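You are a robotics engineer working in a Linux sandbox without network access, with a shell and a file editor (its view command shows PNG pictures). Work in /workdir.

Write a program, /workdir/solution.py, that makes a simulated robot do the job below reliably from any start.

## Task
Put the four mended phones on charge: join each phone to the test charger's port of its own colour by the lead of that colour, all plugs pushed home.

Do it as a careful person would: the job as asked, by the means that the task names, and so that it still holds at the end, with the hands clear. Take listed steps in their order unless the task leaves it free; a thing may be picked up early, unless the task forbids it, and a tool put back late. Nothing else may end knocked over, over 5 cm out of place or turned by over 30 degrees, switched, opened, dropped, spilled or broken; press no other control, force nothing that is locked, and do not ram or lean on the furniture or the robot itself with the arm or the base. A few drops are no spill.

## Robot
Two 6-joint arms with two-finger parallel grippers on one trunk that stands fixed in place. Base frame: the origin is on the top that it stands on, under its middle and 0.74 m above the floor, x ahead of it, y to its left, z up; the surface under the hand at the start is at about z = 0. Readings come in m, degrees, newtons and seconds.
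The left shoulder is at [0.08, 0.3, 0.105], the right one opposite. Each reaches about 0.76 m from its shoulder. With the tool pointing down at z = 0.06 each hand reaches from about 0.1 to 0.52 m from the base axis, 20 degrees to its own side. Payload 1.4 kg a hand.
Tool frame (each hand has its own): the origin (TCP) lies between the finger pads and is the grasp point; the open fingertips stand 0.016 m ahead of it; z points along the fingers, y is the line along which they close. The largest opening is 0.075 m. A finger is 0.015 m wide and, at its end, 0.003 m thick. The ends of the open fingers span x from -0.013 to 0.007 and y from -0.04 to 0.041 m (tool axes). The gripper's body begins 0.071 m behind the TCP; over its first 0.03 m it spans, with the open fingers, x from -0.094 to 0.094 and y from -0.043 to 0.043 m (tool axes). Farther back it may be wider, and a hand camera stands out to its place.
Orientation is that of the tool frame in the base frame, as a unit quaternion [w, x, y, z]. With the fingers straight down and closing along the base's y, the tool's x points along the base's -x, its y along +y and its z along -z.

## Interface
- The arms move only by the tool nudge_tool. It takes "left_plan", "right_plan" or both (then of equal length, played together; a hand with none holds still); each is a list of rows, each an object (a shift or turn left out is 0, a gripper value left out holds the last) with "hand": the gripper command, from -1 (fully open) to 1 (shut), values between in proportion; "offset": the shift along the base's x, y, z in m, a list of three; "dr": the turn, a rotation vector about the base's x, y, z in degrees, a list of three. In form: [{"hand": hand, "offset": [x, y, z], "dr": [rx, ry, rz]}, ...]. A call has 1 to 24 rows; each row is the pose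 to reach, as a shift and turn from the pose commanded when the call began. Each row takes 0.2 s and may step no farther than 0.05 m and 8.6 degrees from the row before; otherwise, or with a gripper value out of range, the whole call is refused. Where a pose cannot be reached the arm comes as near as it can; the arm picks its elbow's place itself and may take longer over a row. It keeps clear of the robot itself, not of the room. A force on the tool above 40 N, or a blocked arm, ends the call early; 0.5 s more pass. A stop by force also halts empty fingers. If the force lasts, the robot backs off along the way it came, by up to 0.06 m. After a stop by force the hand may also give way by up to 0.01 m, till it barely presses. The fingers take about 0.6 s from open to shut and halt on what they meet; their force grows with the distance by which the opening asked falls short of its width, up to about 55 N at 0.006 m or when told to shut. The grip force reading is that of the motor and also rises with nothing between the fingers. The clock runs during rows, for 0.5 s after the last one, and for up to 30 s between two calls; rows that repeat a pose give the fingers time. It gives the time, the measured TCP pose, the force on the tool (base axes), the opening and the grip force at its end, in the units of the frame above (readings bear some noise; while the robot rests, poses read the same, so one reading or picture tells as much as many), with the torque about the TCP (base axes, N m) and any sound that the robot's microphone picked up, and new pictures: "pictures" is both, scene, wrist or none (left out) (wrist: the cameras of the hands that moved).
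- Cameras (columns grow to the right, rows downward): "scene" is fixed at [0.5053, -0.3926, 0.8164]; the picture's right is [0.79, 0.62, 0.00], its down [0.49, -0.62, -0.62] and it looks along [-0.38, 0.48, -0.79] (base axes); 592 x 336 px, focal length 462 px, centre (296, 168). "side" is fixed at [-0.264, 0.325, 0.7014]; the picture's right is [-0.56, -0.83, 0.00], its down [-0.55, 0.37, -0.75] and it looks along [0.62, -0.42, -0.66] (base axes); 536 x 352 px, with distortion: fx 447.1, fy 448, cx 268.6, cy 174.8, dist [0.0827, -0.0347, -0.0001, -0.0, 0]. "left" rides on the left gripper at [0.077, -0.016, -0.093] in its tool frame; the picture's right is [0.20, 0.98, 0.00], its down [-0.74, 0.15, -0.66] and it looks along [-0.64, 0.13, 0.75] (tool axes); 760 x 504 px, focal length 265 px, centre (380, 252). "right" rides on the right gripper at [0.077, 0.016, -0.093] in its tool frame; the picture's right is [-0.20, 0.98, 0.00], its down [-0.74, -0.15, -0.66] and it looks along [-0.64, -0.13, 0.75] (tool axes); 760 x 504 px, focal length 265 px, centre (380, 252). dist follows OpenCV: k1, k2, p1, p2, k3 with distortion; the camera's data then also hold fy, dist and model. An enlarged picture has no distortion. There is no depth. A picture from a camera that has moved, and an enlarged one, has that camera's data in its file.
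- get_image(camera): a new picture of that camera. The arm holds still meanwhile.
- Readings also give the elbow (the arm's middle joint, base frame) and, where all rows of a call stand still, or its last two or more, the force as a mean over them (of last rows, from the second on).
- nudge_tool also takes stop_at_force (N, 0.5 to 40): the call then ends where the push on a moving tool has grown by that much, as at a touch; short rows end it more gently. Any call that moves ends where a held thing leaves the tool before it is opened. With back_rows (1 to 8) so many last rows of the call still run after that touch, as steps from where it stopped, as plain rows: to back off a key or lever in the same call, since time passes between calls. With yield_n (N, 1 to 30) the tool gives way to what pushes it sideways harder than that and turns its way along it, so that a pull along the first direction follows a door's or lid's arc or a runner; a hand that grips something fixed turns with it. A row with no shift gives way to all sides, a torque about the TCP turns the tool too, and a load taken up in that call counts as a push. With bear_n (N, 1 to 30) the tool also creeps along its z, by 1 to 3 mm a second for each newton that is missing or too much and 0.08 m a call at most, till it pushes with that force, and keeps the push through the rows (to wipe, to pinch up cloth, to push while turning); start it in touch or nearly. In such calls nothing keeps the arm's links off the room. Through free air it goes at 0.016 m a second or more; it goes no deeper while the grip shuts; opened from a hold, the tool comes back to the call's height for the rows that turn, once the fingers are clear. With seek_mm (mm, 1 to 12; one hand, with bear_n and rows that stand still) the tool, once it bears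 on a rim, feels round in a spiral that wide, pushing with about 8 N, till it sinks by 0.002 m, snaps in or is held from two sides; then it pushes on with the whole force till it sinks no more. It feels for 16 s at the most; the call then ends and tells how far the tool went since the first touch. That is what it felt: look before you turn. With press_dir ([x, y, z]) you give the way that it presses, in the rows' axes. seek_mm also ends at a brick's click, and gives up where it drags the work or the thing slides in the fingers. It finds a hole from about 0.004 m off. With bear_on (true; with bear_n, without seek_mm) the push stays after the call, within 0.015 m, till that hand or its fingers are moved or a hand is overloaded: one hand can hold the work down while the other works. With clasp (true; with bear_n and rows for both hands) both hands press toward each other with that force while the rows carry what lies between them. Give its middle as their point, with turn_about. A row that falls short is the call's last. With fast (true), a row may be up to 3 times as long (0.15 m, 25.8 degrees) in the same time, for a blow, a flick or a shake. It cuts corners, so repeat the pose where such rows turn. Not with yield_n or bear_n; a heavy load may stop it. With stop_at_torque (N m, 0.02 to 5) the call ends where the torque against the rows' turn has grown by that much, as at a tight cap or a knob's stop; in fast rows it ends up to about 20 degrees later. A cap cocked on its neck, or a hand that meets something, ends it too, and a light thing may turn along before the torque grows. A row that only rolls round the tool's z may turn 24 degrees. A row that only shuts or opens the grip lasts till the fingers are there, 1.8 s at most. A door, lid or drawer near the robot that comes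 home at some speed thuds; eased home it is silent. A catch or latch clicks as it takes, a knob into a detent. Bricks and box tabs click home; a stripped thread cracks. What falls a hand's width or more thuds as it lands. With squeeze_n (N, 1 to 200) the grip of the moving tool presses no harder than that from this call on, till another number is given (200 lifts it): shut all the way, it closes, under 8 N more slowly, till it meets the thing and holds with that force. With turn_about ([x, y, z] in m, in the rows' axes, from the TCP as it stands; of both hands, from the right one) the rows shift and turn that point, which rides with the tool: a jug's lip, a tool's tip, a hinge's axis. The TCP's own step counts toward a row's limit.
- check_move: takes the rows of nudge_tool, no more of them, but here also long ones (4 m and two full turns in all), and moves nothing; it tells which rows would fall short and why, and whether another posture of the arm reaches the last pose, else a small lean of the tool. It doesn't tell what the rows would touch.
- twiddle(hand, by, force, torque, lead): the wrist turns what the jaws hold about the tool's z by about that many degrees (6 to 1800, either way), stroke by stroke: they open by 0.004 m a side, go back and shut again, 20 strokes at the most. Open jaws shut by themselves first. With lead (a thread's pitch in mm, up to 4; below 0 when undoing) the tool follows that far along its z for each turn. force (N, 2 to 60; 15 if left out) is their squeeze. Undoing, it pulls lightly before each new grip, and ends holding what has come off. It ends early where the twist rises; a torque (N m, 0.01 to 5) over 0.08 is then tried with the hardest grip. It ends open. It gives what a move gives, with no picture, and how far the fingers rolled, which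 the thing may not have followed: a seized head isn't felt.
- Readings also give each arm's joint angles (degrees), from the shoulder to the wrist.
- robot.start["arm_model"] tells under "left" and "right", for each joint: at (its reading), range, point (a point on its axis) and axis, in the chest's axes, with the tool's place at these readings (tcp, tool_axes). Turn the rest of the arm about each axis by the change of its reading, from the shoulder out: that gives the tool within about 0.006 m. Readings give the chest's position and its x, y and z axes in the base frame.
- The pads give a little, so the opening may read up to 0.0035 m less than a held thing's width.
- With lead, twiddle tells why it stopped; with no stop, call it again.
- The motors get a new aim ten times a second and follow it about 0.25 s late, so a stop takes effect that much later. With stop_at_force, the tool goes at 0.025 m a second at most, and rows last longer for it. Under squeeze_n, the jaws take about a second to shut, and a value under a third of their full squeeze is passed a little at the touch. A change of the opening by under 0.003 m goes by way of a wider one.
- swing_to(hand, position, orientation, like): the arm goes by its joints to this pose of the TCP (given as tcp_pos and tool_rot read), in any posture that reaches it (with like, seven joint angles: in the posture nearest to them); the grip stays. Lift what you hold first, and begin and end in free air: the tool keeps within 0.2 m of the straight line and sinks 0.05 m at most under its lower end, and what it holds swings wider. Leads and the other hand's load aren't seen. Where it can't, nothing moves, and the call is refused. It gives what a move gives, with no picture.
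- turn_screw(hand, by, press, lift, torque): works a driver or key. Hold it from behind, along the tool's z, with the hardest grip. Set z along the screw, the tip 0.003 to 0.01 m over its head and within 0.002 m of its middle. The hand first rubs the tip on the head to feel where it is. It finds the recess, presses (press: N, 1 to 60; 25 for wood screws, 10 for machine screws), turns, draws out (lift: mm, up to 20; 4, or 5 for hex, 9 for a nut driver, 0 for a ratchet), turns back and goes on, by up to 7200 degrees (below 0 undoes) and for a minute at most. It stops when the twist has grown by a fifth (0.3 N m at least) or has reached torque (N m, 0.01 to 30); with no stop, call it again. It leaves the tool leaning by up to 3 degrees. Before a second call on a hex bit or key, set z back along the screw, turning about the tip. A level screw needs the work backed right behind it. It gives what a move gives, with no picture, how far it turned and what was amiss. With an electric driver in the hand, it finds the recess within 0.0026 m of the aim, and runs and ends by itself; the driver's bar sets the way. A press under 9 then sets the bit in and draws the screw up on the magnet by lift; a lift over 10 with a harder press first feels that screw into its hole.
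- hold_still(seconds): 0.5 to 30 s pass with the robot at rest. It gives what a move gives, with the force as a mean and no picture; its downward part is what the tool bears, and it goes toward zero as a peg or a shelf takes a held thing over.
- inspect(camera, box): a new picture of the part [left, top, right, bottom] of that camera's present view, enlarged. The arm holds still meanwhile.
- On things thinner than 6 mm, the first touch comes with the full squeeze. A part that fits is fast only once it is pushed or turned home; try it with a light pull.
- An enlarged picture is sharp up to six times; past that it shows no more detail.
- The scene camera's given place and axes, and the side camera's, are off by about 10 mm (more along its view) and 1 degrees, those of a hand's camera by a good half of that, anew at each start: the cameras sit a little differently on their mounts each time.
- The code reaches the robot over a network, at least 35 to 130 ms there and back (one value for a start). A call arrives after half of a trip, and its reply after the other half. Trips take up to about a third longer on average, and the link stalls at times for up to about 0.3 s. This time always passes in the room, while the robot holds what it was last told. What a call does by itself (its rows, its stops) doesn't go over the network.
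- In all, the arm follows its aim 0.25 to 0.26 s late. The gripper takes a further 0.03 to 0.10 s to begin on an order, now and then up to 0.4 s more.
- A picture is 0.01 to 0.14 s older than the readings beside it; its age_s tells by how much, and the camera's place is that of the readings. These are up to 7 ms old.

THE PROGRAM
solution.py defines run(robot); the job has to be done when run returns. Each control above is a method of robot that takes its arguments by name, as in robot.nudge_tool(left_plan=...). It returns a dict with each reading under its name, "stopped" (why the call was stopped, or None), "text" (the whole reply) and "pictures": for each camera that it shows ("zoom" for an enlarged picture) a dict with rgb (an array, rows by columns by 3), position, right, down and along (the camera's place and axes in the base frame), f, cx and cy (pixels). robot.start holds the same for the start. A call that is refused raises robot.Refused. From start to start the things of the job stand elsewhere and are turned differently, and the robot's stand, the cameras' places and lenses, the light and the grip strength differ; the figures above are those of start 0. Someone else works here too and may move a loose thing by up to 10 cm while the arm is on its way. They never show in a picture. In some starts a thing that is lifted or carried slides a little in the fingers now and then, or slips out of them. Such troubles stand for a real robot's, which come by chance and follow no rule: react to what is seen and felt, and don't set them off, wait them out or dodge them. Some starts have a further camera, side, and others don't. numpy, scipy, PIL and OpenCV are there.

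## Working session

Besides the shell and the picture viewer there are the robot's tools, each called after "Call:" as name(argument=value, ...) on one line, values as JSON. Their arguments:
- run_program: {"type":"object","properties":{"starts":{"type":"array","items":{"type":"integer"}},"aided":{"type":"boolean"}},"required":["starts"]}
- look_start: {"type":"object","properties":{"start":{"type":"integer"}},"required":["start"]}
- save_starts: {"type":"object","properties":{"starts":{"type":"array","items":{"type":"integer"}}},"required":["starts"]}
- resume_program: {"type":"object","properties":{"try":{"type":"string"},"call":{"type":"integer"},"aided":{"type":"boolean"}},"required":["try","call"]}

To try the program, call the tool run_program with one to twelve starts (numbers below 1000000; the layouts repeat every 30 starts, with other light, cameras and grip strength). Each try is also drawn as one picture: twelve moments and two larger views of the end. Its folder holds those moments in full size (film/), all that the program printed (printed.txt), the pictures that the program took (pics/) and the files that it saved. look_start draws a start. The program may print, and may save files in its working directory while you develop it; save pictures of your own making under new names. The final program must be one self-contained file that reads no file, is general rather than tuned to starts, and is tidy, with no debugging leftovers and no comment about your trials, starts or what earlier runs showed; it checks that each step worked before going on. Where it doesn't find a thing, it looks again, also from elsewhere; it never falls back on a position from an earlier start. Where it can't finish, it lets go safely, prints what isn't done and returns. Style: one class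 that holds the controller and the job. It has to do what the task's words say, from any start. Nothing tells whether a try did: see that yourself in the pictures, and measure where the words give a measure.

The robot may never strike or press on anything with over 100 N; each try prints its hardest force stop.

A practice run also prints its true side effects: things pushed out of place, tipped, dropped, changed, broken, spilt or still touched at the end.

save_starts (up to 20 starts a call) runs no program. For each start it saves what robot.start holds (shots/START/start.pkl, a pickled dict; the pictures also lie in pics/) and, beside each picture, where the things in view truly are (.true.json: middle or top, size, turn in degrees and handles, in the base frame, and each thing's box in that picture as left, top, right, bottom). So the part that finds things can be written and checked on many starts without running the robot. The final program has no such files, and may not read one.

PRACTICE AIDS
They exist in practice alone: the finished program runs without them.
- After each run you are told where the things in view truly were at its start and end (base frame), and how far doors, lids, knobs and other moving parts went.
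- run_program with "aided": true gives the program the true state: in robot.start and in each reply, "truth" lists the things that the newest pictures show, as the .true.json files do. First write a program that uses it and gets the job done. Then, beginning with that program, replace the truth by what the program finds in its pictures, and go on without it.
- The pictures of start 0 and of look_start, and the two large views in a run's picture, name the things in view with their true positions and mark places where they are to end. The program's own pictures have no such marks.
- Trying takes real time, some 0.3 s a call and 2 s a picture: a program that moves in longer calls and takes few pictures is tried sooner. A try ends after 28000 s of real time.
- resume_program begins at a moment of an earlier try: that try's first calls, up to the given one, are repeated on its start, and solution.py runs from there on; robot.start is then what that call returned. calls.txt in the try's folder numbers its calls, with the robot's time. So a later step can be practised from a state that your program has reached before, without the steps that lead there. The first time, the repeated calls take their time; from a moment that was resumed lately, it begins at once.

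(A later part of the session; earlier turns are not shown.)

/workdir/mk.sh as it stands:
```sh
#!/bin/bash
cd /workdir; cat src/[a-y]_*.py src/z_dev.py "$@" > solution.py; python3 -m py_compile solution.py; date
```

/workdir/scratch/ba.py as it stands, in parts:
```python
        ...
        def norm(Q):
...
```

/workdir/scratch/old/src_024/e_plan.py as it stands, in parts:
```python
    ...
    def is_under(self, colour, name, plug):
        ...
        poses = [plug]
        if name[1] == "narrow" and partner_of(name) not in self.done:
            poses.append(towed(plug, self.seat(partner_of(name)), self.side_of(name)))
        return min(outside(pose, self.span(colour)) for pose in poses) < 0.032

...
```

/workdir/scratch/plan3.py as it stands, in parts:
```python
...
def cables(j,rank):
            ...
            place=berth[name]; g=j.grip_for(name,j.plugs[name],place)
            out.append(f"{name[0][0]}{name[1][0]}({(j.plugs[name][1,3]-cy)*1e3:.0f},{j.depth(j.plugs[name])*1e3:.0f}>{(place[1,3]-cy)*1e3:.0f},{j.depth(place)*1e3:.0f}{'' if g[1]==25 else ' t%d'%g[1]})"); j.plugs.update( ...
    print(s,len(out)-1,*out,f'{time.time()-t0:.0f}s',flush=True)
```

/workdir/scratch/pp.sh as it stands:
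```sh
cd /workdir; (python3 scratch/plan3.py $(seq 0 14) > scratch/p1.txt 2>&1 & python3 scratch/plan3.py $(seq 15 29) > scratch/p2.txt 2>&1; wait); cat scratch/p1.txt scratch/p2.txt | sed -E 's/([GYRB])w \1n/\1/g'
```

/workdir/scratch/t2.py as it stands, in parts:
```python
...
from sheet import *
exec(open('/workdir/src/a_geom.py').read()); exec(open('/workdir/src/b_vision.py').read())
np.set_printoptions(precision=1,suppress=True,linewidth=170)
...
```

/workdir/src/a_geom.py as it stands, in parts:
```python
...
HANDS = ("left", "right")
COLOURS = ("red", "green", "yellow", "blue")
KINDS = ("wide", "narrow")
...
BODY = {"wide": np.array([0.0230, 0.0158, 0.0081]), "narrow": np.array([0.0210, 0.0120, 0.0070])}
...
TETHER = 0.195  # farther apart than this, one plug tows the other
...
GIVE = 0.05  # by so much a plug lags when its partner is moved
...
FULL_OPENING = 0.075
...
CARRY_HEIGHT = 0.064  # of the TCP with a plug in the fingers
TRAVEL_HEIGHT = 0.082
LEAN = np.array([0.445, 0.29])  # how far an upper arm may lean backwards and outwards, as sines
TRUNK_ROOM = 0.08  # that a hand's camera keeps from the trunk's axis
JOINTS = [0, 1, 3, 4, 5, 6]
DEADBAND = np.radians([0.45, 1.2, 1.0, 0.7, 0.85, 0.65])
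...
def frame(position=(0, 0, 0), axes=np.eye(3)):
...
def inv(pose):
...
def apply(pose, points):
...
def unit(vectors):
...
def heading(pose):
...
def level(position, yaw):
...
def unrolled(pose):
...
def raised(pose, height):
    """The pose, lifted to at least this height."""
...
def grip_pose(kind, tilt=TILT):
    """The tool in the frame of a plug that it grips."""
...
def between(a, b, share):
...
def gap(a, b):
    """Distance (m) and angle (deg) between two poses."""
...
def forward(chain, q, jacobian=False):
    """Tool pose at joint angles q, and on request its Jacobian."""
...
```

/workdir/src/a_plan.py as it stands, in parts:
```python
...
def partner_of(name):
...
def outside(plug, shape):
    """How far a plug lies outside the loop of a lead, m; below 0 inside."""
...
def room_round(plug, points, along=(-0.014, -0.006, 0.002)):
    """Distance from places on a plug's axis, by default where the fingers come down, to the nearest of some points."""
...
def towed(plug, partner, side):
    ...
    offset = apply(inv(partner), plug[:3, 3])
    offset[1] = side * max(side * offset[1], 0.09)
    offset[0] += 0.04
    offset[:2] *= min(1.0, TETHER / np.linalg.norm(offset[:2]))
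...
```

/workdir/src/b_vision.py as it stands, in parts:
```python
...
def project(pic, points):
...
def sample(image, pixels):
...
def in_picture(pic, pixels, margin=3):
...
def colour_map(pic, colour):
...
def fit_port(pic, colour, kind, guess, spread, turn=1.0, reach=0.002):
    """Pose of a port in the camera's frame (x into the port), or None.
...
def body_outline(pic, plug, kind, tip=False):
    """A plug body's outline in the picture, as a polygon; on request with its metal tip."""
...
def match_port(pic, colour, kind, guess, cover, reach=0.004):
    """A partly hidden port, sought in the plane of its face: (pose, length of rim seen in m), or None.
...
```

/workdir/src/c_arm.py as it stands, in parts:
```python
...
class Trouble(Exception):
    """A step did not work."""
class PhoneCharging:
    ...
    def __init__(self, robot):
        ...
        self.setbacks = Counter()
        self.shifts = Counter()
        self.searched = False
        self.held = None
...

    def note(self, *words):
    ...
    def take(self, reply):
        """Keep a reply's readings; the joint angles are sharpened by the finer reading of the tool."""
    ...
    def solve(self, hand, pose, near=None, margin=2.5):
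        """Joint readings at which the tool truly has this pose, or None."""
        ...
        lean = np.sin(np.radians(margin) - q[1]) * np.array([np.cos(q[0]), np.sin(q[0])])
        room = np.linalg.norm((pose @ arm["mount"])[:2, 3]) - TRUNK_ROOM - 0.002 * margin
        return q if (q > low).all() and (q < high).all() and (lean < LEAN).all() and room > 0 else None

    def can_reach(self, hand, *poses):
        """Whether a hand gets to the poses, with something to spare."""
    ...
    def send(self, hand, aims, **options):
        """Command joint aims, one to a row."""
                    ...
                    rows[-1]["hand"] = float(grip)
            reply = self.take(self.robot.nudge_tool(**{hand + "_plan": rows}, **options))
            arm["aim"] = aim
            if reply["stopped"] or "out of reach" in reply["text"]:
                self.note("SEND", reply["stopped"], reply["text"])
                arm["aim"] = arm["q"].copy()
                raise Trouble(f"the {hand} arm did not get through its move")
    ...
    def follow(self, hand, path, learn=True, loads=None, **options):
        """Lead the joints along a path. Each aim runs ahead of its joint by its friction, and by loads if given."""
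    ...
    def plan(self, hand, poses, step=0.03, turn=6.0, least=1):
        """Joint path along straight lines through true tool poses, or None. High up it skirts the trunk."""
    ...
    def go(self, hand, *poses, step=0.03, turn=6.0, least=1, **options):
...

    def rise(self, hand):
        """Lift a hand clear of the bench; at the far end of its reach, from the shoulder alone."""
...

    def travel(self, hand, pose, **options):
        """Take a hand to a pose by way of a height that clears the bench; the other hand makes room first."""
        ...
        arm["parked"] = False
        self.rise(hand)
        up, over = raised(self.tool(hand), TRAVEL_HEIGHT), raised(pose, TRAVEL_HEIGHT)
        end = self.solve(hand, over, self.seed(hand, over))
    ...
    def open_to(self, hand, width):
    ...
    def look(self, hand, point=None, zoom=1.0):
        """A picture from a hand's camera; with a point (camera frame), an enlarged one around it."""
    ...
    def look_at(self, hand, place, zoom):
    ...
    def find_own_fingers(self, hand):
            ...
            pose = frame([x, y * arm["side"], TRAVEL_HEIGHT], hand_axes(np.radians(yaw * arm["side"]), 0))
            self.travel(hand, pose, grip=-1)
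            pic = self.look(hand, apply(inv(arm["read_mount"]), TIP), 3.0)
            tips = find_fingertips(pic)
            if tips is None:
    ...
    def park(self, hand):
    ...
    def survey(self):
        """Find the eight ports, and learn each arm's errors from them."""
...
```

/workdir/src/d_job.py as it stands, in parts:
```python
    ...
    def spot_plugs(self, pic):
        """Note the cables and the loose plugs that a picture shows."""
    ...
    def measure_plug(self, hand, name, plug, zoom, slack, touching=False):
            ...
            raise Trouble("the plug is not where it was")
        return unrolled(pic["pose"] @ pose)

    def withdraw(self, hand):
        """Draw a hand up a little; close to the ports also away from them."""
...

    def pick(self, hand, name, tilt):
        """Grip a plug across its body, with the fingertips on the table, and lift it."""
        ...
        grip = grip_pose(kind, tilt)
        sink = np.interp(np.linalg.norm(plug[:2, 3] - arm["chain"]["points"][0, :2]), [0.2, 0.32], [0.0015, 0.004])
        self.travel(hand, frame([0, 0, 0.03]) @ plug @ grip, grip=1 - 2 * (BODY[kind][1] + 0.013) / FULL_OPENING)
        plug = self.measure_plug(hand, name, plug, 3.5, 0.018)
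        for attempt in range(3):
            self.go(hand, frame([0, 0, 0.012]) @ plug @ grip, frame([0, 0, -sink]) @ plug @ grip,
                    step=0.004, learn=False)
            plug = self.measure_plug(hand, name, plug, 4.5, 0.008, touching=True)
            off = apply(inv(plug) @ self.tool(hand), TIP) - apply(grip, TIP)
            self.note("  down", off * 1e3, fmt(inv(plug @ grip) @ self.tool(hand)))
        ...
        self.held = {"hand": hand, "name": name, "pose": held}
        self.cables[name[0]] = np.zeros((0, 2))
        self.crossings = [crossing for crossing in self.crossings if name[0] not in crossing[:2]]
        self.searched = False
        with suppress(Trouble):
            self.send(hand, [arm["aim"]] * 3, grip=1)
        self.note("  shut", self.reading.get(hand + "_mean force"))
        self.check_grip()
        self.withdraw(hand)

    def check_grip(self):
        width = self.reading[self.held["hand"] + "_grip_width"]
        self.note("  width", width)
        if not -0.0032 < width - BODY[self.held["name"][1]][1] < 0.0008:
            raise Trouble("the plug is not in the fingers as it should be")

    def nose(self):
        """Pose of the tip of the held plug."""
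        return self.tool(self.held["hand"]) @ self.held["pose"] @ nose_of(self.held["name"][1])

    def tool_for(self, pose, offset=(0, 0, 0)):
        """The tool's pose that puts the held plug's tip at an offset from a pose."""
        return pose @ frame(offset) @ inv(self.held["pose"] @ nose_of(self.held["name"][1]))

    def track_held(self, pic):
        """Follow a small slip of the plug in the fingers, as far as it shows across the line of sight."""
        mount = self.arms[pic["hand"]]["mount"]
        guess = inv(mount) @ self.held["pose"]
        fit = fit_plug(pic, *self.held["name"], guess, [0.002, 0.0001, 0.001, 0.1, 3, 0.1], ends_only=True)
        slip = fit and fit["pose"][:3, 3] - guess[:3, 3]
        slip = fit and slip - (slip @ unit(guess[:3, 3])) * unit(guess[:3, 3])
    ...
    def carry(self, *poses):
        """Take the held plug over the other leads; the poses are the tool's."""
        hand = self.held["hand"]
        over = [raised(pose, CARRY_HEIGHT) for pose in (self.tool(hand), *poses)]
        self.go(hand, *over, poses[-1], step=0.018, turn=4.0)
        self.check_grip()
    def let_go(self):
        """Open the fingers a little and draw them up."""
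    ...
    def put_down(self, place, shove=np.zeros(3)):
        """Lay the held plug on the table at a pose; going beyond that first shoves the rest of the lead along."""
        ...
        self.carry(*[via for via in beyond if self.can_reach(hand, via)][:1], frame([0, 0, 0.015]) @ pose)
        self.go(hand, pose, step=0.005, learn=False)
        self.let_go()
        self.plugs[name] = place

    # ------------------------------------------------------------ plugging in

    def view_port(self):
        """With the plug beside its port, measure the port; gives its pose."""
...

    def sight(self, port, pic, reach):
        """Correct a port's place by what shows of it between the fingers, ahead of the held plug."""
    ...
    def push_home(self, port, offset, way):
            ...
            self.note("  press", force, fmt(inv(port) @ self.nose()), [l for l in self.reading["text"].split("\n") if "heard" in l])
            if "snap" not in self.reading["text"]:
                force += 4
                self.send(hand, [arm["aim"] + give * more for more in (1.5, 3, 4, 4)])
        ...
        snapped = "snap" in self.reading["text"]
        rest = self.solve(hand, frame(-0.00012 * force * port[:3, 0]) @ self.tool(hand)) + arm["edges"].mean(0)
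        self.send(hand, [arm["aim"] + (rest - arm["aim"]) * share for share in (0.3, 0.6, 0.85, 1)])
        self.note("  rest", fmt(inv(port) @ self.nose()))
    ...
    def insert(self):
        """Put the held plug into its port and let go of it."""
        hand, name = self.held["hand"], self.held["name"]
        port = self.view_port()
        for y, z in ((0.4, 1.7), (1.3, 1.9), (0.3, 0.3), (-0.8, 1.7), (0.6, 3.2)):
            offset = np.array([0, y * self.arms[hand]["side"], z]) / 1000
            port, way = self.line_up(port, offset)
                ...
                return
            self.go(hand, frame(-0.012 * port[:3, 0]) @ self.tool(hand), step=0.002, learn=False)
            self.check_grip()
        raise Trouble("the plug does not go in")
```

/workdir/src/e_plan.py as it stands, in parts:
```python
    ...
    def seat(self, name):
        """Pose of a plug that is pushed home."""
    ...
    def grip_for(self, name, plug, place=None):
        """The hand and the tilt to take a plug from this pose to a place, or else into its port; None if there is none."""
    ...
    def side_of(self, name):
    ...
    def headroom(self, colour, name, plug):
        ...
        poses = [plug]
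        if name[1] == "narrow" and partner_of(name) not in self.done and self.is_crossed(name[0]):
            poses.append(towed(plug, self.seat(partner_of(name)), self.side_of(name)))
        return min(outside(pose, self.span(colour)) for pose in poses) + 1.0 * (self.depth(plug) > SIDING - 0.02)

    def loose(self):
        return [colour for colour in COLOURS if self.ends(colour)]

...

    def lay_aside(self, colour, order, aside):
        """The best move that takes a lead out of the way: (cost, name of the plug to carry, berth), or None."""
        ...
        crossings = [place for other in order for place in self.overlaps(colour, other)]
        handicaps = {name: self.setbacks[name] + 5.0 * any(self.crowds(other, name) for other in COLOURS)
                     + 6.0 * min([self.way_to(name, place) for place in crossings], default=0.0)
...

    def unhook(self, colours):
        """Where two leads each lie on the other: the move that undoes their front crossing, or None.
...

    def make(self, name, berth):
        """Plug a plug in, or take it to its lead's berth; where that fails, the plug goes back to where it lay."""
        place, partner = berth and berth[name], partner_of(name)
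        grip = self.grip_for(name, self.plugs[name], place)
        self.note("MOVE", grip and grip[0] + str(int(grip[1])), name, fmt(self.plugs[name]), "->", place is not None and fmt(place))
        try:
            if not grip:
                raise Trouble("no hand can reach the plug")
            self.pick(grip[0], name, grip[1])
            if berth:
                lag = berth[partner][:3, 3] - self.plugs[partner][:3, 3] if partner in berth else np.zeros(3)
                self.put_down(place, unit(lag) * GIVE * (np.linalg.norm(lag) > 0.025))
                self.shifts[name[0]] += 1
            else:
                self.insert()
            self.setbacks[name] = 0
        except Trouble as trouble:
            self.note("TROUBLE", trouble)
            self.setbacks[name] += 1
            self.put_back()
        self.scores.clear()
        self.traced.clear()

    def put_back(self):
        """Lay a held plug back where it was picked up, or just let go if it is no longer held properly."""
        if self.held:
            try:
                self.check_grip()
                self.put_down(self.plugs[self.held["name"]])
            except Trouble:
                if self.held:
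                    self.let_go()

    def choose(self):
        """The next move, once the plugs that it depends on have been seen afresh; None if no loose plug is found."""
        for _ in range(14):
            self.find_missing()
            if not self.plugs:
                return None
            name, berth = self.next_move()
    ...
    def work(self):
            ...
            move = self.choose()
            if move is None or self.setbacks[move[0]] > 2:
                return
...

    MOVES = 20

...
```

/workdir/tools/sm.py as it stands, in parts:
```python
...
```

```bash
cd /workdir && cat > scratch/ed1.py <<'EOF'
exec(open('/workdir/tools/ed.py').read())
sub('a_geom.py',
("TRUNK_ROOM = 0.08  # that a hand's camera keeps from the trunk's axis\n",
 "ROOM = np.array([0.08, 0.055])  # that a hand's camera keeps from the axes of the trunk and of its shoulder\n"))
sub('a_plan.py',
("    offset[1] = side * max(side * offset[1], 0.09)\n","    offset[1] = side * np.clip(side * offset[1], 0.09, 0.14)\n"))
open('/workdir/src/a_plan.py','a').write('''

def cable_behind(plug, points):
    """Poses along the cable behind a plug, about 0.01 m apart, as far as it shows among some points."""
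    place, way, poses = plug[:2, 3] - 0.025 * plug[:2, 0], -plug[:2, 0], []
    for _ in range(8):
        place = place + 0.01 * way
        near = points[np.linalg.norm(points - place, axis=1) < 0.008]
        if len(near) > 4:
            way, place = unit(0.015 * way + near.mean(0) - place), near.mean(0)
            poses.append(level([*place, 0.004], np.arctan2(-way[1], -way[0])))
    return poses
''')
sub('c_arm.py',
("""        room = np.linalg.norm((pose @ arm["mount"])[:2, 3]) - TRUNK_ROOM - 0.002 * margin
        return q if (q > low).all() and (q < high).all() and (lean < LEAN).all() and room > 0 else None
""","""        room = cdist([(pose @ arm["mount"])[:2, 3]], [[0, 0], arm["chain"]["points"][0, :2]])[0] - 0.002 * margin
        return q if np.r_[q > low, q < high, lean < LEAN, room > ROOM].all() else None
"""),
("""            reply = self.take(self.robot.nudge_tool(**{hand + "_plan": rows}, **options))
""","""            try:
                reply = self.take(self.robot.nudge_tool(**{hand + "_plan": rows}, **options))
            except self.robot.Refused as refusal:
                raise Trouble(f"a move of the {hand} arm was refused: {refusal}") from None
"""),
("""        self.rise(hand)
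""","""        self.withdraw(hand)
"""),
("""        self.shifts = Counter()
""","""        self.snags = Counter()  # signs that a plug cannot be picked up where it lies
        self.shifts = Counter()
"""))
block('c_arm.py','    def rise(self','    def travel(','''    def withdraw(self, hand, height=TRAVEL_HEIGHT):
        """Lift a low hand, close to the ports also away from them; at the end of its reach, from the shoulder."""
        arm, tool = self.arms[hand], self.tool(hand)
        if tool[2, 3] > height - 0.012:
            return
        back = frame([-np.interp(self.depth(tool), [0.05, 0.1], [0.008, 0]), 0, 0]) @ tool
        path = self.plan(hand, [raised(back, min(height, tool[2, 3] + 0.02)), raised(back, height)], step=0.01)
        if path is None:
            step = np.eye(6)[1] * (height - tool[2, 3]) / forward(arm["chain"], arm["q"], True)[1][2, 1]
            step[2] = -0.1 * (arm["q"][1] < 0)
            path = [arm["q"] + step * share for share in (0.2, 0.4, 0.7, 1.0)]
        self.follow(hand, path, learn=False)

''')
block('d_job.py','    def withdraw(self','    def pick(','''    def check_fork(self, pic, name, plug):
        """Make sure that no lead that is plugged in passes where the fingers close round a thing at this pose."""
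        grid = np.array(list(product(np.arange(-0.035, 0.005, 0.002), np.arange(-0.016, 0.017, 0.002), [0])))
        pixels = project(pic, apply(inv(pic["pose"]) @ plug, grid))
        pixels = pixels[in_picture(pic, pixels)]
        for colour in set(self.seated()) - {name[0]}:
            count = (sample(colour_map(pic, colour), pixels) > 0.6).sum()
            self.note("  fork", colour, count)
            if count > 6:
                self.snags[name] += 1
                raise Trouble("another lead is between the fingers")

''')
sub('d_job.py',
("""        return unrolled(pic["pose"] @ pose)
""","""        self.check_fork(pic, name, pic["pose"] @ pose)
        return unrolled(pic["pose"] @ pose)
"""),
("""        for attempt in range(3):
            self.go(hand, frame([0, 0, 0.012]) @ plug @ grip, frame([0, 0, -sink]) @ plug @ grip,
                    step=0.004, learn=False)
""","""        for attempt in range(3):
            if not self.can_reach(hand, raised(plug @ grip, CARRY_HEIGHT)):
                plug = level(plug[:3, 3], heading(plug))
            self.lower(hand, plug @ grip, sink)
"""),
("""        sink = np.interp(np.linalg.norm(plug[:2, 3] - arm["chain"]["points"][0, :2]), [0.2, 0.32], [0.0015, 0.004])
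""","""        sink = self.sink(hand, plug)
"""),
("""    def pick(self""","""    def sink(self, hand, place):
        \"\"\"How far below the table to aim, so that the fingertips just bear on it.\"\"\"
        reach = np.linalg.norm(place[:2, 3] - self.arms[hand]["chain"]["points"][0, :2])
        return np.interp(reach, [0.2, 0.32], [0.0015, 0.004])

    def lower(self, hand, pose, sink):
        self.go(hand, frame([0, 0, 0.012]) @ pose, frame([0, 0, -sink]) @ pose, step=0.004, learn=False)

    def pick(self"""),
("""        self.cables[name[0]] = np.zeros((0, 2))
        self.crossings = [crossing for crossing in self.crossings if name[0] not in crossing[:2]]
        self.searched = False
""","""        self.disturb(name[0])
"""),
("""        self.check_grip()
        self.withdraw(hand)
""","""        self.check_grip()
        self.withdraw(hand, CARRY_HEIGHT)
        self.snags[name] = 0

    def disturb(self, colour):
        \"\"\"Forget how the cable of a lead lay.\"\"\"
        self.cables[colour] = np.zeros((0, 2))
        self.crossings = [crossing for crossing in self.crossings if colour not in crossing[:2]]
        self.searched = False
"""),
("""        over = [raised(pose, CARRY_HEIGHT) for pose in (self.tool(hand), *poses)]
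""","""        stops, arches = [self.tool(hand), *poses], [self.span(colour) for colour in self.seated() if self.is_crossed(colour)]
        over = [stops[0]] + [between(a, b, share) for a, b in zip(stops, stops[1:]) for share in (0.25, 0.5, 0.75, 1)]
        for k, pose in enumerate(over):
            room = min([outside(pose, arch) for arch in arches], default=1.0)
            over[k] = raised(pose, np.interp(room, [0.04, 0.07], [TRAVEL_HEIGHT, CARRY_HEIGHT]))
"""),
("""        self.go(hand, pose, step=0.005, learn=False)
        self.let_go()
        self.plugs[name] = place
""","""        with suppress(Trouble):
            self.go(hand, pose, step=0.005, learn=False)
        self.plugs[name] = place
        self.let_go()

    def tug(self, name):
        \"\"\"Drag a plug that cannot be picked up into the open, by its own cable.\"\"\"
        hold, goal, hand, tilt = self.plan_tug(name)
        grip, plug = grip_pose("wide", tilt), self.plugs[name]
        self.note("MOVE", hand + "T", name, fmt(plug), "->", fmt(goal @ inv(hold) @ plug), fmt(hold), tilt)
        self.travel(hand, frame([0, 0, 0.03]) @ hold @ grip, grip=1 - 2 * 0.022 / FULL_OPENING)
        self.lower(hand, hold @ grip, self.sink(hand, hold))
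        self.check_fork(self.look_at(hand, hold[:3, 3], 3.5), name, hold @ frame([0.008, 0, 0]))
        self.disturb(name[0])
        try:
            self.send(hand, [self.arms[hand]["aim"]] * 3, grip=1)
            self.note("  width", self.reading[hand + "_grip_width"])
            if not 0.0008 < self.reading[hand + "_grip_width"] < 0.006:
                raise Trouble("the cable is not in the fingers")
            self.go(hand, *[frame([0, 0, 0.006]) @ pose @ grip for pose in (hold, goal)], step=0.008, turn=4.0, learn=False)
            self.plugs[name] = goal @ inv(hold) @ plug
            self.snags[name] = 0
        finally:
            self.open_to(hand, 0.016)
        self.withdraw(hand)
"""))
block('d_job.py','    def view_port(','    def sight(','''    def view_port(self, first):
        """With the plug beside its port, measure the port, beginning at the given view; gives its pose."""
        hand, name = self.held["hand"], self.held["name"]
        arm, port, seen = self.arms[hand], self.ports[name], []
        aside = arm["side"] * (BODY[name[1]][1] / 2 + 0.020)
        views = np.roll([[-0.030, aside, 0.016], [-0.028, aside * 1.3, 0.026], [-0.030, -aside * 1.4, 0.020]], -first, 0)
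        for offset in views:
            if not self.can_reach(hand, self.tool_for(port, offset)):
                continue
            self.carry(self.tool_for(port, offset))
            pic = self.look_at(hand, port[:3, 3], 6)
            cover = body_outline(pic, inv(arm["mount"]) @ self.held["pose"], name[1], tip=True)
            found = match_port(pic, *name, inv(pic["pose"]) @ port, cover, 0.009)
            fit = found and fit_port(pic, *name, found[0], 0.006, reach=0.001)
            self.note("  port", found and round(found[1] * 1e3), fit and (round(fit["share"], 2), fmt(inv(port) @ pic["pose"] @ fit["pose"])))
            if fit and fit["share"] > 0.65:
                place = (pic["pose"] @ fit["pose"])[:3, 3]
                seen.append((abs((place - port[:3, 3]) @ port[:3, 0] - 0.0034), frame(place, port[:3, :3])))
                if seen[-1][0] < 0.0065:
                    break
        if not seen:
            raise Trouble("the port cannot be seen")
        return min(seen, key=lambda view: view[0])[1]

''')
sub('d_job.py',
("""            if "snap" not in self.reading["text"]:
""","""            if "snap" not in self.reading["text"] and (inv(port) @ self.nose())[0, 3] < 0.018:
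"""),
("""        rest = self.solve(hand, frame(-0.00012 * force * port[:3, 0]) @ self.tool(hand)) + arm["edges"].mean(0)
""","""        rest = arm["q"] - np.linalg.solve(jac, np.r_[0.00012 * force * port[:3, 0], 0, 0, 0]) + arm["edges"].mean(0)
"""),
("""        port = self.view_port()
        for y, z in ((0.4, 1.7), (1.3, 1.9), (0.3, 0.3), (-0.8, 1.7), (0.6, 3.2)):
""","""        port = None
        for attempt, (y, z) in enumerate(((0.4, 1.7), (1.3, 1.9), (0.3, 0.3), (-0.8, 1.7), (0.6, 3.2))):
            if port is None:
                port = self.view_port(attempt and 1 + attempt // 2)
"""),
("""            self.go(hand, frame(-0.012 * port[:3, 0]) @ self.tool(hand), step=0.002, learn=False)
            self.check_grip()
""","""            ahead = (inv(port) @ self.nose())[0, 3]
            self.go(hand, frame(-(0.012 + max(ahead - 0.004, 0)) * port[:3, 0]) @ self.tool(hand), step=0.002, learn=False)
            self.check_grip()
            if attempt == 2 or abs(ahead - 0.002) > 0.006:
                port = None
"""))
sub('e_plan.py',
("""        if name[1] == "narrow" and partner_of(name) not in self.done and self.is_crossed(name[0]):
""","""        if name[1] == "narrow" and partner_of(name) not in self.done:
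"""),
("""    def loose(self):
""","""    def seated(self):
        return [colour for colour in COLOURS if all((colour, kind) in self.done for kind in KINDS)]

    def loose(self):
"""))
block('e_plan.py','    def lay_aside(','    def unhook(','''    def first_step(self, name, berth, others):
        """Where to take one plug on the way to a berth, without passing its partner; and what speaks against it.

        The partner slides along on the table, and must not catch on the others.
        """
        place, partner = berth[name], partner_of(name)
        if partner not in berth:
            return place, 0.0
        side, start = self.side_of(name), self.plugs[partner][:2, 3]
        cost = 4.0 * (cdist(np.linspace(start, berth[partner][:2, 3], 12), others).min(initial=1.0) < 0.01)
        short = 0.035 - side * (place[1, 3] - start[1])
        if short > 0 and side * (place[1, 3] - self.plugs[name][1, 3]) < 0:
            place = frame([0, side * short, 0]) @ place
            cost += 1.0 + 2.0 * (room_round(place, others) < 0.015)
        return place, cost

    def lay_aside(self, colour, order, aside):
        """The best move that takes a lead out of the way: (cost, name of the plug to carry, berth), or None."""
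        ahead = order[:order.index(colour)]
        earlier = {other: 10.0 if other not in ahead[1:] else 3.0 for other in ahead + tuple(self.seated())}
        obstacles = [(np.array([[0.03, 0.0]] + [arm["chain"]["points"][0, :2] for arm in self.arms.values()]), 0.7)]
        others = np.zeros((0, 2))
        for other in set(order) - {colour}:
            weight = 4.0 if other in ahead or self.overlaps(colour, other) else 2.0
            obstacles += [(np.vstack([self.shape(other), self.cables[other]]), weight)]
            others = np.vstack([others, obstacles[-1][0]])
            obstacles += [(self.lane(other), 1.5)] * (other in aside)
        handicaps = {name: self.setbacks[name] + 5.0 * any(self.crowds(other, name) for other in COLOURS)
                     for name in self.ends(colour)}
        moves = []
        for berth in self.berths(colour):
            cost = self.rate_berth(colour, berth, earlier, obstacles, aside == order[:1])
            for name in berth:
                place, extra = self.first_step(name, berth, others)
                way = gap(place, self.plugs[name])[0]
                if way > 0.025 and self.grip_for(name, self.plugs[name], place):
                    moves.append((cost + extra + handicaps[name] - min(way, 0.1), name, {**berth, name: place}))
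        return min(moves, key=lambda move: move[0], default=None)

    def plan_tug(self, name):
        """Where to take a plug's cable and where to drag it to: (pose, pose, hand, tilt)."""
        plug, partner = self.plugs[name], partner_of(name)
        spans = [self.span(colour) for colour in self.seated()]
        others = np.vstack([points for colour, points in self.cables.items() if colour != name[0]] + spans
                           + [pose[:2, 3] for key, pose in self.plugs.items() if key != name])
        holds = [hold @ level([0, 0, 0], turn) for hold in cable_behind(plug, self.cables[name[0]])[1:]
                 for turn in (0, np.pi)]
        holds = [hold for hold in holds if self.grip_for(name, hold, hold)]
        if not holds:
            raise Trouble("the cable cannot be got at")
        hold = max(holds, key=lambda hold: min(room_round(hold, others), 0.03) - 0.1 * gap(hold, plug)[0])
        moves = []
        for x, y, share in product(np.arange(-0.09, 0.1, 0.03), np.arange(-0.09, 0.1, 0.03), (0, 0.4)):
            goal = level(hold[:3, 3] + [x, y, 0], heading(hold) - share * heading(plug))
            then, grip = goal @ inv(hold) @ plug, self.grip_for(name, hold, goal)
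            if grip and np.hypot(x, y) > 0.035 and self.depth(then) > 0.06:
                cost = np.interp(room_round(then, others, np.arange(-0.04, 0.02, 0.01)), [0.015, 0.05], [6, 0])
                cost += 6.0 * any(outside(then, span) < 0 for span in spans) + 15 * np.hypot(x, y)
                cost += 2.0 * (not self.grip_for(name, then)) + 4.0 * (not self.grip_for(name, then, then))
                if partner in self.done:
                    slack = TETHER - gap(hold, plug)[0] / 2 - gap(goal, self.seat(partner))[0]
                    cost += 20.0 * (min(slack, TETHER - gap(then, self.seat(partner))[0]) < 0)
                moves.append((cost, (hold, goal, *grip)))
        if not moves:
            raise Trouble("there is no room to drag the plug to")
        return min(moves, key=lambda move: move[0])[1]

''')
block('e_plan.py','    def make(','    def choose(','''    def make(self, name, berth):
        """Plug a plug in, or take it to its lead's berth; one that cannot be picked up is dragged into the open."""
        place, partner = berth and berth[name], partner_of(name)
        grip = self.grip_for(name, self.plugs[name], place)
        try:
            if not grip or self.snags[name] > 1:
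                self.snags[name] = 0
                self.setbacks[name] += 1
                self.tug(name)
                return
            self.note("MOVE", grip and grip[0] + str(int(grip[1])), name, fmt(self.plugs[name]), "->", place is not None and fmt(place))
            self.snags[name] += 1
            self.pick(grip[0], name, grip[1])
            if berth:
                lag = berth[partner][:3, 3] - self.plugs[partner][:3, 3] if partner in berth else np.zeros(3)
                shove = unit(lag) * GIVE * (np.linalg.norm(lag) > 0.025)
                self.put_down(place, shove * [1, shove[1] * self.side_of(name) > 0, 0])
                self.shifts[name[0]] += 1
            else:
                self.insert()
        except Trouble as trouble:
            self.note("TROUBLE", trouble)
            self.setbacks[name] += 1
            self.put_back()
        finally:
            self.scores.clear()
            self.traced.clear()

    def put_back(self):
        """Lay a held plug back where it was picked up, or just let go if it is no longer held properly."""
        with suppress(Trouble):
            if self.held:
                self.check_grip()
                self.put_down(self.plugs[self.held["name"]])
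        with suppress(Trouble):
            if self.held:
                self.let_go()

''')
sub('e_plan.py',("self.setbacks[move[0]] > 2","self.setbacks[move[0]] > 6"),("MOVES = 20","MOVES = 26"),
("handicaps = {name: self.setbacks[name] +","handicaps = {name: min(self.setbacks[name], 3) +"))
sub('d_job.py',
("""            self.plugs[name] = goal @ inv(hold) @ plug
            self.snags[name] = 0
""","""            self.plugs[name] = goal @ inv(hold) @ plug
"""),
("""                self.travel(hand, pose, grip=-1)
                return self.spot_plugs(self.look(hand))
""","""                with suppress(Trouble):
                    self.travel(hand, pose, grip=-1)
                    return self.spot_plugs(self.look(hand))
"""))
EOF
python3 scratch/ed1.py && ./mk.sh scratch/e12.py && sed -i 's/j.plugs.update(berth); j.shifts/lag={k:berth[k][:3,3]-j.plugs[k][:3,3] for k in berth}; j.plugs.update(berth); j.shifts/' scratch/plan3.py && time bash scratch/pp.sh
```

```text
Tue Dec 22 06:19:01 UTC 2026
0 14 ['b/g'] yn(74,98>72,195 t12) rn(204,73>198,195 t0) bw(-79,114>-110,215 t12) G Y rw(126,195>108,215 t0) Rw rn(173,166>36,195 t12) Rn bw(-110,215>-144,215 t12) B 6s
1 11 [] rw(209,60>198,195 t12) yn(89,63>144,195 t12) G B Y rw(198,195>144,195 t12) R 4s
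2 12 ['g/b'] yn(96,80>108,195) rw(174,58>180,195 t12) Gw gn(-119,-22>-18,75) Gn B Y rw(180,195>144,195 t12) R 4s
3 11 ['y/g'] rw(171,57>162,195 t12) yw(29,52>18,215) G B Y rn(234,195>216,215 t12) R 4s
4 11 ['r/y'] bn(-209,148>-216,195 t12) gw(-13,60>-18,195) rw(139,146>173,75) Y R G B 4s
5 10 [] yw(64,82>18,195) rw(134,24>126,195) G B Y R 2s
6 9 [] yw(90,21>108,195) G B Y R 2s
7 10 [] bw(-148,94>-144,195) gw(-15,78>-18,195) Y R G B 3s
8 10 [] bn(-195,154>-216,215 t12) gw(-38,64>-36,195) Y R G B 2s
9 12 [] bn(-132,57>-288,195 t0) gw(-40,101>-36,195) Yw yn(122,-1>126,110) Yn R G bw(-216,195>-162,195 t12) B 4s
10 10 [] bw(-169,56>-162,195 t12) gw(-61,93>-36,215) Y R G B 4s
11 11 [] yw(46,79>36,195) rw(205,59>198,195 t12) G B Y rw(198,195>144,195 t12) R 6s
12 11 [] bn(-244,101>-252,195 t0) gn(-89,94>-90,195 t12) Y rw(162,111>162,75 t12) R G B 5s
13 10 [] yw(91,26>108,195) G B yw(108,195>-144,215 t12) Y R 4s
14 10 [] bn(-225,130>-234,195 t0) gw(-6,93>0,195) Y R G B 3s
15 11 [] bw(-206,58>-198,195) gw(-80,67>-72,195) Yw yn(72,-20>36,110) Yn R G B 3s
16 10 [] gw(-13,83>-0,195) Yw yn(122,-2>126,110) Yn R G B 2s
17 11 ['r/y'] bw(-167,69>-162,195) gw(-47,65>-36,195) rn(229,103>306,75 t12) Y R G B 4s
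18 10 [] bn(-215,140>-216,195 t12) gw(-34,68>-18,215) Y R G B 4s
19 12 [] yw(50,31>36,195) rn(216,97>216,195 t0) G B Y rw(144,195>108,195 t0) Rw rn(180,155>36,195 t12) Rn 4s
20 10 ['y/g'] rn(207,60>216,195 t12) yn(19,124>90,215) G B Y R 2s
21 10 ['g/y'] gw(-18,92>-36,215) bw(-204,40>-162,195 t12) Y R G B 3s
22 11 [] yw(32,99>36,195) rw(146,69>162,195 t12) G B Y rn(234,195>216,215 t12) R 4s
23 10 [] rn(220,47>216,195 t12) yn(62,99>90,215) G B Y R 2s
24 9 [] yw(11,39>-0,195) G B Y R 2s
25 10 [] rn(210,98>216,195 t0) yw(43,35>54,195) G B Y R 3s
26 9 ['g/y'] gn(-88,97>-108,195) Y R G B 3s
27 10 ['r/y', 'g/b'] rw(68,103>105,215) yw(33,78>-18,195) G B Y R 3s
28 11 [] yw(66,61>54,195) rw(215,44>216,195 t12) G B Y rw(216,195>144,195 t12) R 6s
29 10 [] bw(-133,105>-144,195) gw(-25,42>-36,215) Y R G B 4s
real	0m57.734s
user	1m46.475s
sys	0m0.207s
```

```bash
cd /workdir && cat > scratch/e14.py <<'EOF'
def experiment(job):
    job.survey(); job.mark('survey')
    for c in COLOURS: job.snags[c,'narrow']=2
    job.snags['red','wide']=2
    job.work()
    job.mark('end')
    for h in HANDS:
        if not job.arms[h]['parked']: job.park(h)
    print('done',len(job.done))
EOF
./mk.sh scratch/e14.py
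```

```text
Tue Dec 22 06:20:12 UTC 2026
```

Call:
run_program(starts=[65,71,74,75])

```text
start 65: the program ran to its end; ended at 790 s after 390 calls; force stops 0; side effects: none; picture: runs/029_start65/film.png
truly, at the start (base frame, m): green lead middle [0.319, -0.069, 0.002]; wide green plug middle [0.393, -0.011, 0.004], turned -74.0 degrees; narrow green plug middle [0.413, -0.08, 0.004], turned -74.0 degrees; red lead middle [0.328, 0.189, 0.002]; wide red plug middle [0.411, 0.144, 0.004], turned -95.0 degrees; narrow red plug middle [0.418, 0.216, 0.004], turned -95.0 degrees; blue lead middle [0.285, -0.284, 0.002]; wide blue plug middle [0.335, -0.207, 0.004], turned -52.0 degrees; narrow blue plug middle [0.379, -0.264, 0.004], turned -52.0 degrees; yellow lead middle [0.26, 0.059, 0.002]; wide yellow plug middle [0.353, 0.074, 0.004], turned -59.0 degrees; narrow yellow plug middle [0.316, 0.135, 0.004], turned -59.0 degrees; large camera middle [0.415, -0.359, 0.016], turned -86.0 degrees; small camera middle [0.339, -0.359, 0.016], turned -90.0 degrees; green phone middle [0.509, 0.225, 0.031], turned -90.0 degrees; logic board middle [0.415, -0.415, 0.015], turned -86.0 degrees
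truly, at the end (base frame, m): green lead middle [0.369, 0.123, 0.022]; wide green plug middle [0.423, 0.028, 0.031], turned -90.0 degrees; narrow green plug middle [0.423, 0.225, 0.031], turned -90.0 degrees; red lead middle [0.338, 0.097, 0.021]; wide red plug middle [0.423, 0.064, 0.031], turned -90.0 degrees; narrow red plug middle [0.423, 0.137, 0.031], turned -90.0 degrees; blue lead middle [0.338, -0.074, 0.016]; wide blue plug middle [0.423, -0.044, 0.031], turned -90.0 degrees; narrow blue plug middle [0.423, -0.117, 0.031], turned -90.0 degrees; yellow lead middle [0.368, -0.121, 0.023]; wide yellow plug middle [0.423, -0.008, 0.031], turned -90.0 degrees; narrow yellow plug middle [0.423, -0.205, 0.031], turned -90.0 degrees; small camera middle [0.339, -0.359, 0.016], turned -90.0 degrees; large camera middle [0.415, -0.359, 0.016], turned -86.0 degrees; selfie camera middle [0.349, -0.415, 0.015], turned -85.0 degrees; logic board middle [0.415, -0.415, 0.015], turned -86.0 degrees
done 8

start 71: the program ran to its end; ended at 772 s after 374 calls; force stops 0; side effects: none; picture: runs/029_start71/film.png
truly, at the start (base frame, m): green lead middle [0.286, -0.079, 0.002]; wide green plug middle [0.348, -0.008, 0.004], turned -64.0 degrees; narrow green plug middle [0.38, -0.073, 0.004], turned -64.0 degrees; red lead middle [0.282, 0.207, 0.002]; wide red plug middle [0.376, 0.215, 0.004], turned -62.0 degrees; narrow red plug middle [0.343, 0.278, 0.004], turned -62.0 degrees; blue lead middle [0.307, -0.265, 0.002]; wide blue plug middle [0.374, -0.198, 0.004], turned -67.0 degrees; narrow blue plug middle [0.401, -0.264, 0.004], turned -67.0 degrees; yellow lead middle [0.263, 0.076, 0.002]; wide yellow plug middle [0.356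, 0.056, 0.004], turned -80.0 degrees; narrow yellow plug middle [0.343, 0.127, 0.004], turned -80.0 degrees; large camera middle [0.415, -0.359, 0.016], turned -86.0 degrees; small camera middle [0.339, -0.359, 0.016], turned -90.0 degrees; green phone middle [0.509, 0.225, 0.031], turned -90.0 degrees; logic board middle [0.415, -0.415, 0.015], turned -86.0 degrees
truly, at the end (base frame, m): green lead middle [0.36, 0.129, 0.024]; wide green plug middle [0.423, 0.028, 0.031], turned -90.0 degrees; narrow green plug middle [0.423, 0.225, 0.031], turned -90.0 degrees; red lead middle [0.337, 0.1, 0.022]; wide red plug middle [0.423, 0.064, 0.031], turned -90.0 degrees; narrow red plug middle [0.423, 0.137, 0.031], turned -90.0 degrees; blue lead middle [0.338, -0.083, 0.016]; wide blue plug middle [0.423, -0.044, 0.031], turned -90.0 degrees; narrow blue plug middle [0.423, -0.117, 0.031], turned -90.0 degrees; yellow lead middle [0.357, -0.11, 0.026]; wide yellow plug middle [0.423, -0.008, 0.031], turned -90.0 degrees; narrow yellow plug middle [0.423, -0.205, 0.031], turned -90.0 degrees; large camera middle [0.415, -0.359, 0.016], turned -86.0 degrees; small camera middle [0.339, -0.359, 0.016], turned -90.0 degrees; selfie camera middle [0.349, -0.415, 0.015], turned -85.0 degrees; logic board middle [0.415, -0.415, 0.015], turned -86.0 degrees
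done 8

start 74: the program ran to its end; ended at 756 s after 372 calls; force stops 0; side effects: none; picture: runs/029_start74/film.png
truly, at the start (base frame, m): green lead middle [0.201, 0.03, 0.002]; wide green plug middle [0.292, 0.054, 0.004], turned -98.0 degrees; narrow green plug middle [0.282, -0.017, 0.004], turned -98.0 degrees; red lead middle [0.182, 0.21, 0.002]; wide red plug middle [0.271, 0.215, 0.004], turned -64.0 degrees; narrow red plug middle [0.255, 0.265, 0.004], turned -72.0 degrees; blue lead middle [0.162, -0.15, 0.002]; wide blue plug middle [0.239, -0.095, 0.004], turned -77.0 degrees; narrow blue plug middle [0.255, -0.165, 0.004], turned -77.0 degrees; yellow lead middle [0.231, 0.125, 0.002]; wide yellow plug middle [0.318, 0.089, 0.004], turned -90.0 degrees; narrow yellow plug middle [0.318, 0.161, 0.004], turned -90.0 degrees; green phone middle [0.459, 0.275, 0.031], turned -90.0 degrees; large camera middle [0.365, -0.309, 0.016], turned -86.0 degrees; logic board middle [0.365, -0.365, 0.015], turned -86.0 degrees; red phone middle [0.459, 0.187, 0.031], turned -90.0 degrees
truly, at the end (base frame, m): green lead middle [0.314, 0.191, 0.022]; wide green plug middle [0.373, 0.078, 0.031], turned -90.0 degrees; narrow green plug middle [0.373, 0.275, 0.031], turned -90.0 degrees; red lead middle [0.289, 0.152, 0.016]; wide red plug middle [0.373, 0.114, 0.031], turned -90.0 degrees; narrow red plug middle [0.373, 0.187, 0.031], turned -90.0 degrees; blue lead middle [0.288, -0.03, 0.017]; wide blue plug middle [0.373, 0.006, 0.031], turned -90.0 degrees; narrow blue plug middle [0.373, -0.067, 0.031], turned -90.0 degrees; yellow lead middle [0.312, -0.059, 0.024]; wide yellow plug middle [0.373, 0.042, 0.031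], turned -90.0 degrees; narrow yellow plug middle [0.373, -0.155, 0.031], turned -90.0 degrees; large camera middle [0.365, -0.309, 0.016], turned -86.0 degrees; logic board middle [0.365, -0.365, 0.015], turned -86.0 degrees; green phone middle [0.459, 0.275, 0.031], turned -90.0 degrees; small camera middle [0.289, -0.309, 0.016], turned -90.0 degrees
done 8

start 75: the program ran to its end; ended at 776 s after 379 calls; force stops 0; side effects: none; picture: runs/029_start75/film.png
truly, at the start (base frame, m): green lead middle [0.284, -0.011, 0.002]; wide green plug middle [0.368, 0.03, 0.004], turned -87.0 degrees; narrow green plug middle [0.372, -0.042, 0.004], turned -87.0 degrees; red lead middle [0.291, 0.251, 0.002]; wide red plug middle [0.372, 0.205, 0.004], turned -99.0 degrees; narrow red plug middle [0.381, 0.273, 0.004], turned -97.0 degrees; blue lead middle [0.284, -0.113, 0.002]; wide blue plug middle [0.377, -0.096, 0.004], turned -103.0 degrees; narrow blue plug middle [0.361, -0.167, 0.004], turned -103.0 degrees; yellow lead middle [0.321, 0.165, 0.002]; wide yellow plug middle [0.382, 0.094, 0.004], turned -117.0 degrees; narrow yellow plug middle [0.415, 0.158, 0.004], turned -117.0 degrees; large camera middle [0.415, -0.309, 0.016], turned -86.0 degrees; small camera middle [0.339, -0.309, 0.016], turned -90.0 degrees; logic board middle [0.415, -0.365, 0.015], turned -86.0 degrees; selfie camera middle [0.349, -0.365, 0.015], turned -85.0 degrees
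truly, at the end (base frame, m): green lead middle [0.357, 0.18, 0.025]; wide green plug middle [0.423, 0.078, 0.031], turned -90.0 degrees; narrow green plug middle [0.423, 0.275, 0.031], turned -90.0 degrees; red lead middle [0.339, 0.152, 0.016]; wide red plug middle [0.423, 0.114, 0.031], turned -90.0 degrees; narrow red plug middle [0.423, 0.187, 0.031], turned -90.0 degrees; blue lead middle [0.338, -0.031, 0.017]; wide blue plug middle [0.423, 0.006, 0.031], turned -90.0 degrees; narrow blue plug middle [0.423, -0.067, 0.031], turned -90.0 degrees; yellow lead middle [0.36, -0.063, 0.023]; wide yellow plug middle [0.423, 0.042, 0.031], turned -90.0 degrees; narrow yellow plug middle [0.423, -0.155, 0.031], turned -90.0 degrees; large camera middle [0.415, -0.309, 0.016], turned -86.0 degrees; small camera middle [0.339, -0.309, 0.016], turned -90.0 degrees; selfie camera middle [0.349, -0.365, 0.015], turned -85.0 degrees; logic board middle [0.415, -0.365, 0.015], turned -86.0 degrees
done 8
```

```bash
cd /workdir && python3 tools/mv.py 029; grep -h -A3 "MOVE .*T " runs/029_start*/log.txt | grep -e width -e fork -e TROUBLE | cut -d' ' -f2- | tr -s ' ' | sort | uniq -c | sort -rn | head -20; grep -h fork runs/029*/log.txt | awk '{print $4}' | sort -n | uniq -c | tr '\n' ';'
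```

```text
== 65  | 41 l:Yw(344,81,36)>(234,31,1)  | 62 lT:Rw(402,148,-9)>(342,148,-9)  | 73 lT:Rn(380,216,-9)>(350,246,-9)  | 84 l12:Rw(348,148,-18)>(231,157,1)  | 101 l:Gw(385,-1,18) IN  | 123 rT:Gn(398,-59,-9)>(368,-89,-9) !129 the cable is not in the fingers  | 132 l:Gn(399,-61,-9) IN  | 161 r:Bw(332,-198,36) IN  | 183 rT:Bn(362,-188,-45)>(332,-158,-45)  | 192 r:Bn(336,-157,-45) IN  | 216 l:Yw(230,27,0) miss IN  | 253 rT:Yn(289,141,72)>(289,51,72)  | 263 r:Yn(287,80,72) miss IN  | 299 r:Rw(227,157,0) miss IN  | 339 r:Rn(259,209,81)>(232,121,1)  | 354 l:Rn(248,138,45) IN
== 71  | 44 l:Yw(342,52,9)>(228,42,0)  | 58 rT:Yn(258,113,-9)>(288,83,-9)  | 74 r:Yw(240,28,-9)>(208,24,0)  | 91 lT:Rw(365,207,27)>(335,177,27)  | 102 lT:Rn(331,273,27)>(301,243,27)  | 119 l12:Rw(339,175,18)>(228,168,0)  | 136 l:Gw(336,-12,27) IN  | 159 rT:Gn(372,-71,-18)>(342,-101,-18)  | 169 l:Gn(337,-116,-45) IN  | 198 r:Bw(359,-196,27) IN  | 221 rT:Bn(367,-197,-45)>(337,-167,-45) !226 the cable is not in the fingers  | 229 r:Bn(366,-199,-45) IN  | 252 r:Yw(210,21,-9) IN  | 274 r:Yn(278,106,72) IN  | 300 r:Rw(225,166,0) miss IN  | 339 l:Rn(272,204,72) IN
== 74  | 47 rT:Bn(253,-164,18)>(283,-194,18)  | 58 l:Bw(239,-93,27)>(188,-120,0)  | 74 r:Gw(284,54,-9)>(188,42,0)  | 90 lT:Gn(226,-17,18)>(196,-47,18)  | 104 l:Yw(315,91,0) IN  | 126 lT:Yn(320,160,27)>(290,130,27) !131 the cable is not in the fingers  | 134 r:Yn(319,162,27) IN  | 165 rT:Rw(267,213,27)>(237,183,27)  | 180 l:Rw(252,190,18) IN  | 202 lT:Rn(262,262,63)>(292,232,63)  | 211 l:Rn(295,232,54) IN  | 235 l12:Gw(186,35,18)>(188,78,0)  | 252 l:Gw(186,83,0) IN  | 274 l:Gn(208,-33,-81) IN  | 297 l:Bw(185,-122,0) miss IN  | 337 l:Bn(231,-148,-81) IN
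== 75  | 45 r:Bw(368,-107,-18)>(233,-109,-1)  | 61 l:Gw(361,21,0)>(236,17,-1)  | 76 lT:Gn(258,-38,9)>(198,-38,9) !81 the cable is not in the fingers  | 86 l:Gw(235,21,0)>(237,53,-1)  | 102 l:Yw(380,81,-27) IN  | 125 lT:Yn(416,138,9)>(356,108,9) !130 the cable is not in the fingers  | 135 l:Yn(416,138,9)>(324,141,-1)  | 147 r:Yn(337,162,45) IN  | 179 lT:Rw(373,190,-9)>(343,160,-9)  | 192 l:Rw(343,159,-18) IN  | 216 lT:Rn(387,250,36)>(357,220,36) !221 the cable is not in the fingers  | 224 l:Rn(388,250,36) IN  | 250 l:Gw(232,56,0) IN  | 272 l:Gn(264,-41,-81) IN  | 295 r:Bw(229,-113,0) miss IN  | 333 lT:Bn(290,-167,-72)>(290,-107,-72)  | 344 l:Bn(285,-117,-72) IN
      6 TROUBLE the cable is not in the fingers
      5  fork yellow 0
      4  width 0.0012
      4  fork green 0
      2  width 0.0015
      2  width 0.001
      2  width 0.0008
      2  width 0.0006
      1  width 0.0024
      1  width 0.0016
      1  width 0.0013
      1  width 0.0011
      1  width 0.0009
      1  width 0.0007
      1  width 0.0002
      1  fork red 0
      1  fork blue 0
    119 0;      1 1;
```

```bash
cd /workdir && grep -B1 "not in the fingers" runs/029_start*/log.txt | grep width | sed 's/runs.029_start//'; python3 tools/sm.py 4 0.45 029_start65:128,67,78,188 029_start71:225 029_start74:130 029_start75:80,129,220,338,184 029_start74:207
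```

```text
65/log.txt-[245|128]   width 0.0007
71/log.txt-[465|225]   width 0.0008
74/log.txt-[254|130]   width 0.0006
75/log.txt-[154|80]   width 0.0002
75/log.txt-[250|129]   width 0.0006
75/log.txt-[443|220]   width 0.0008
```

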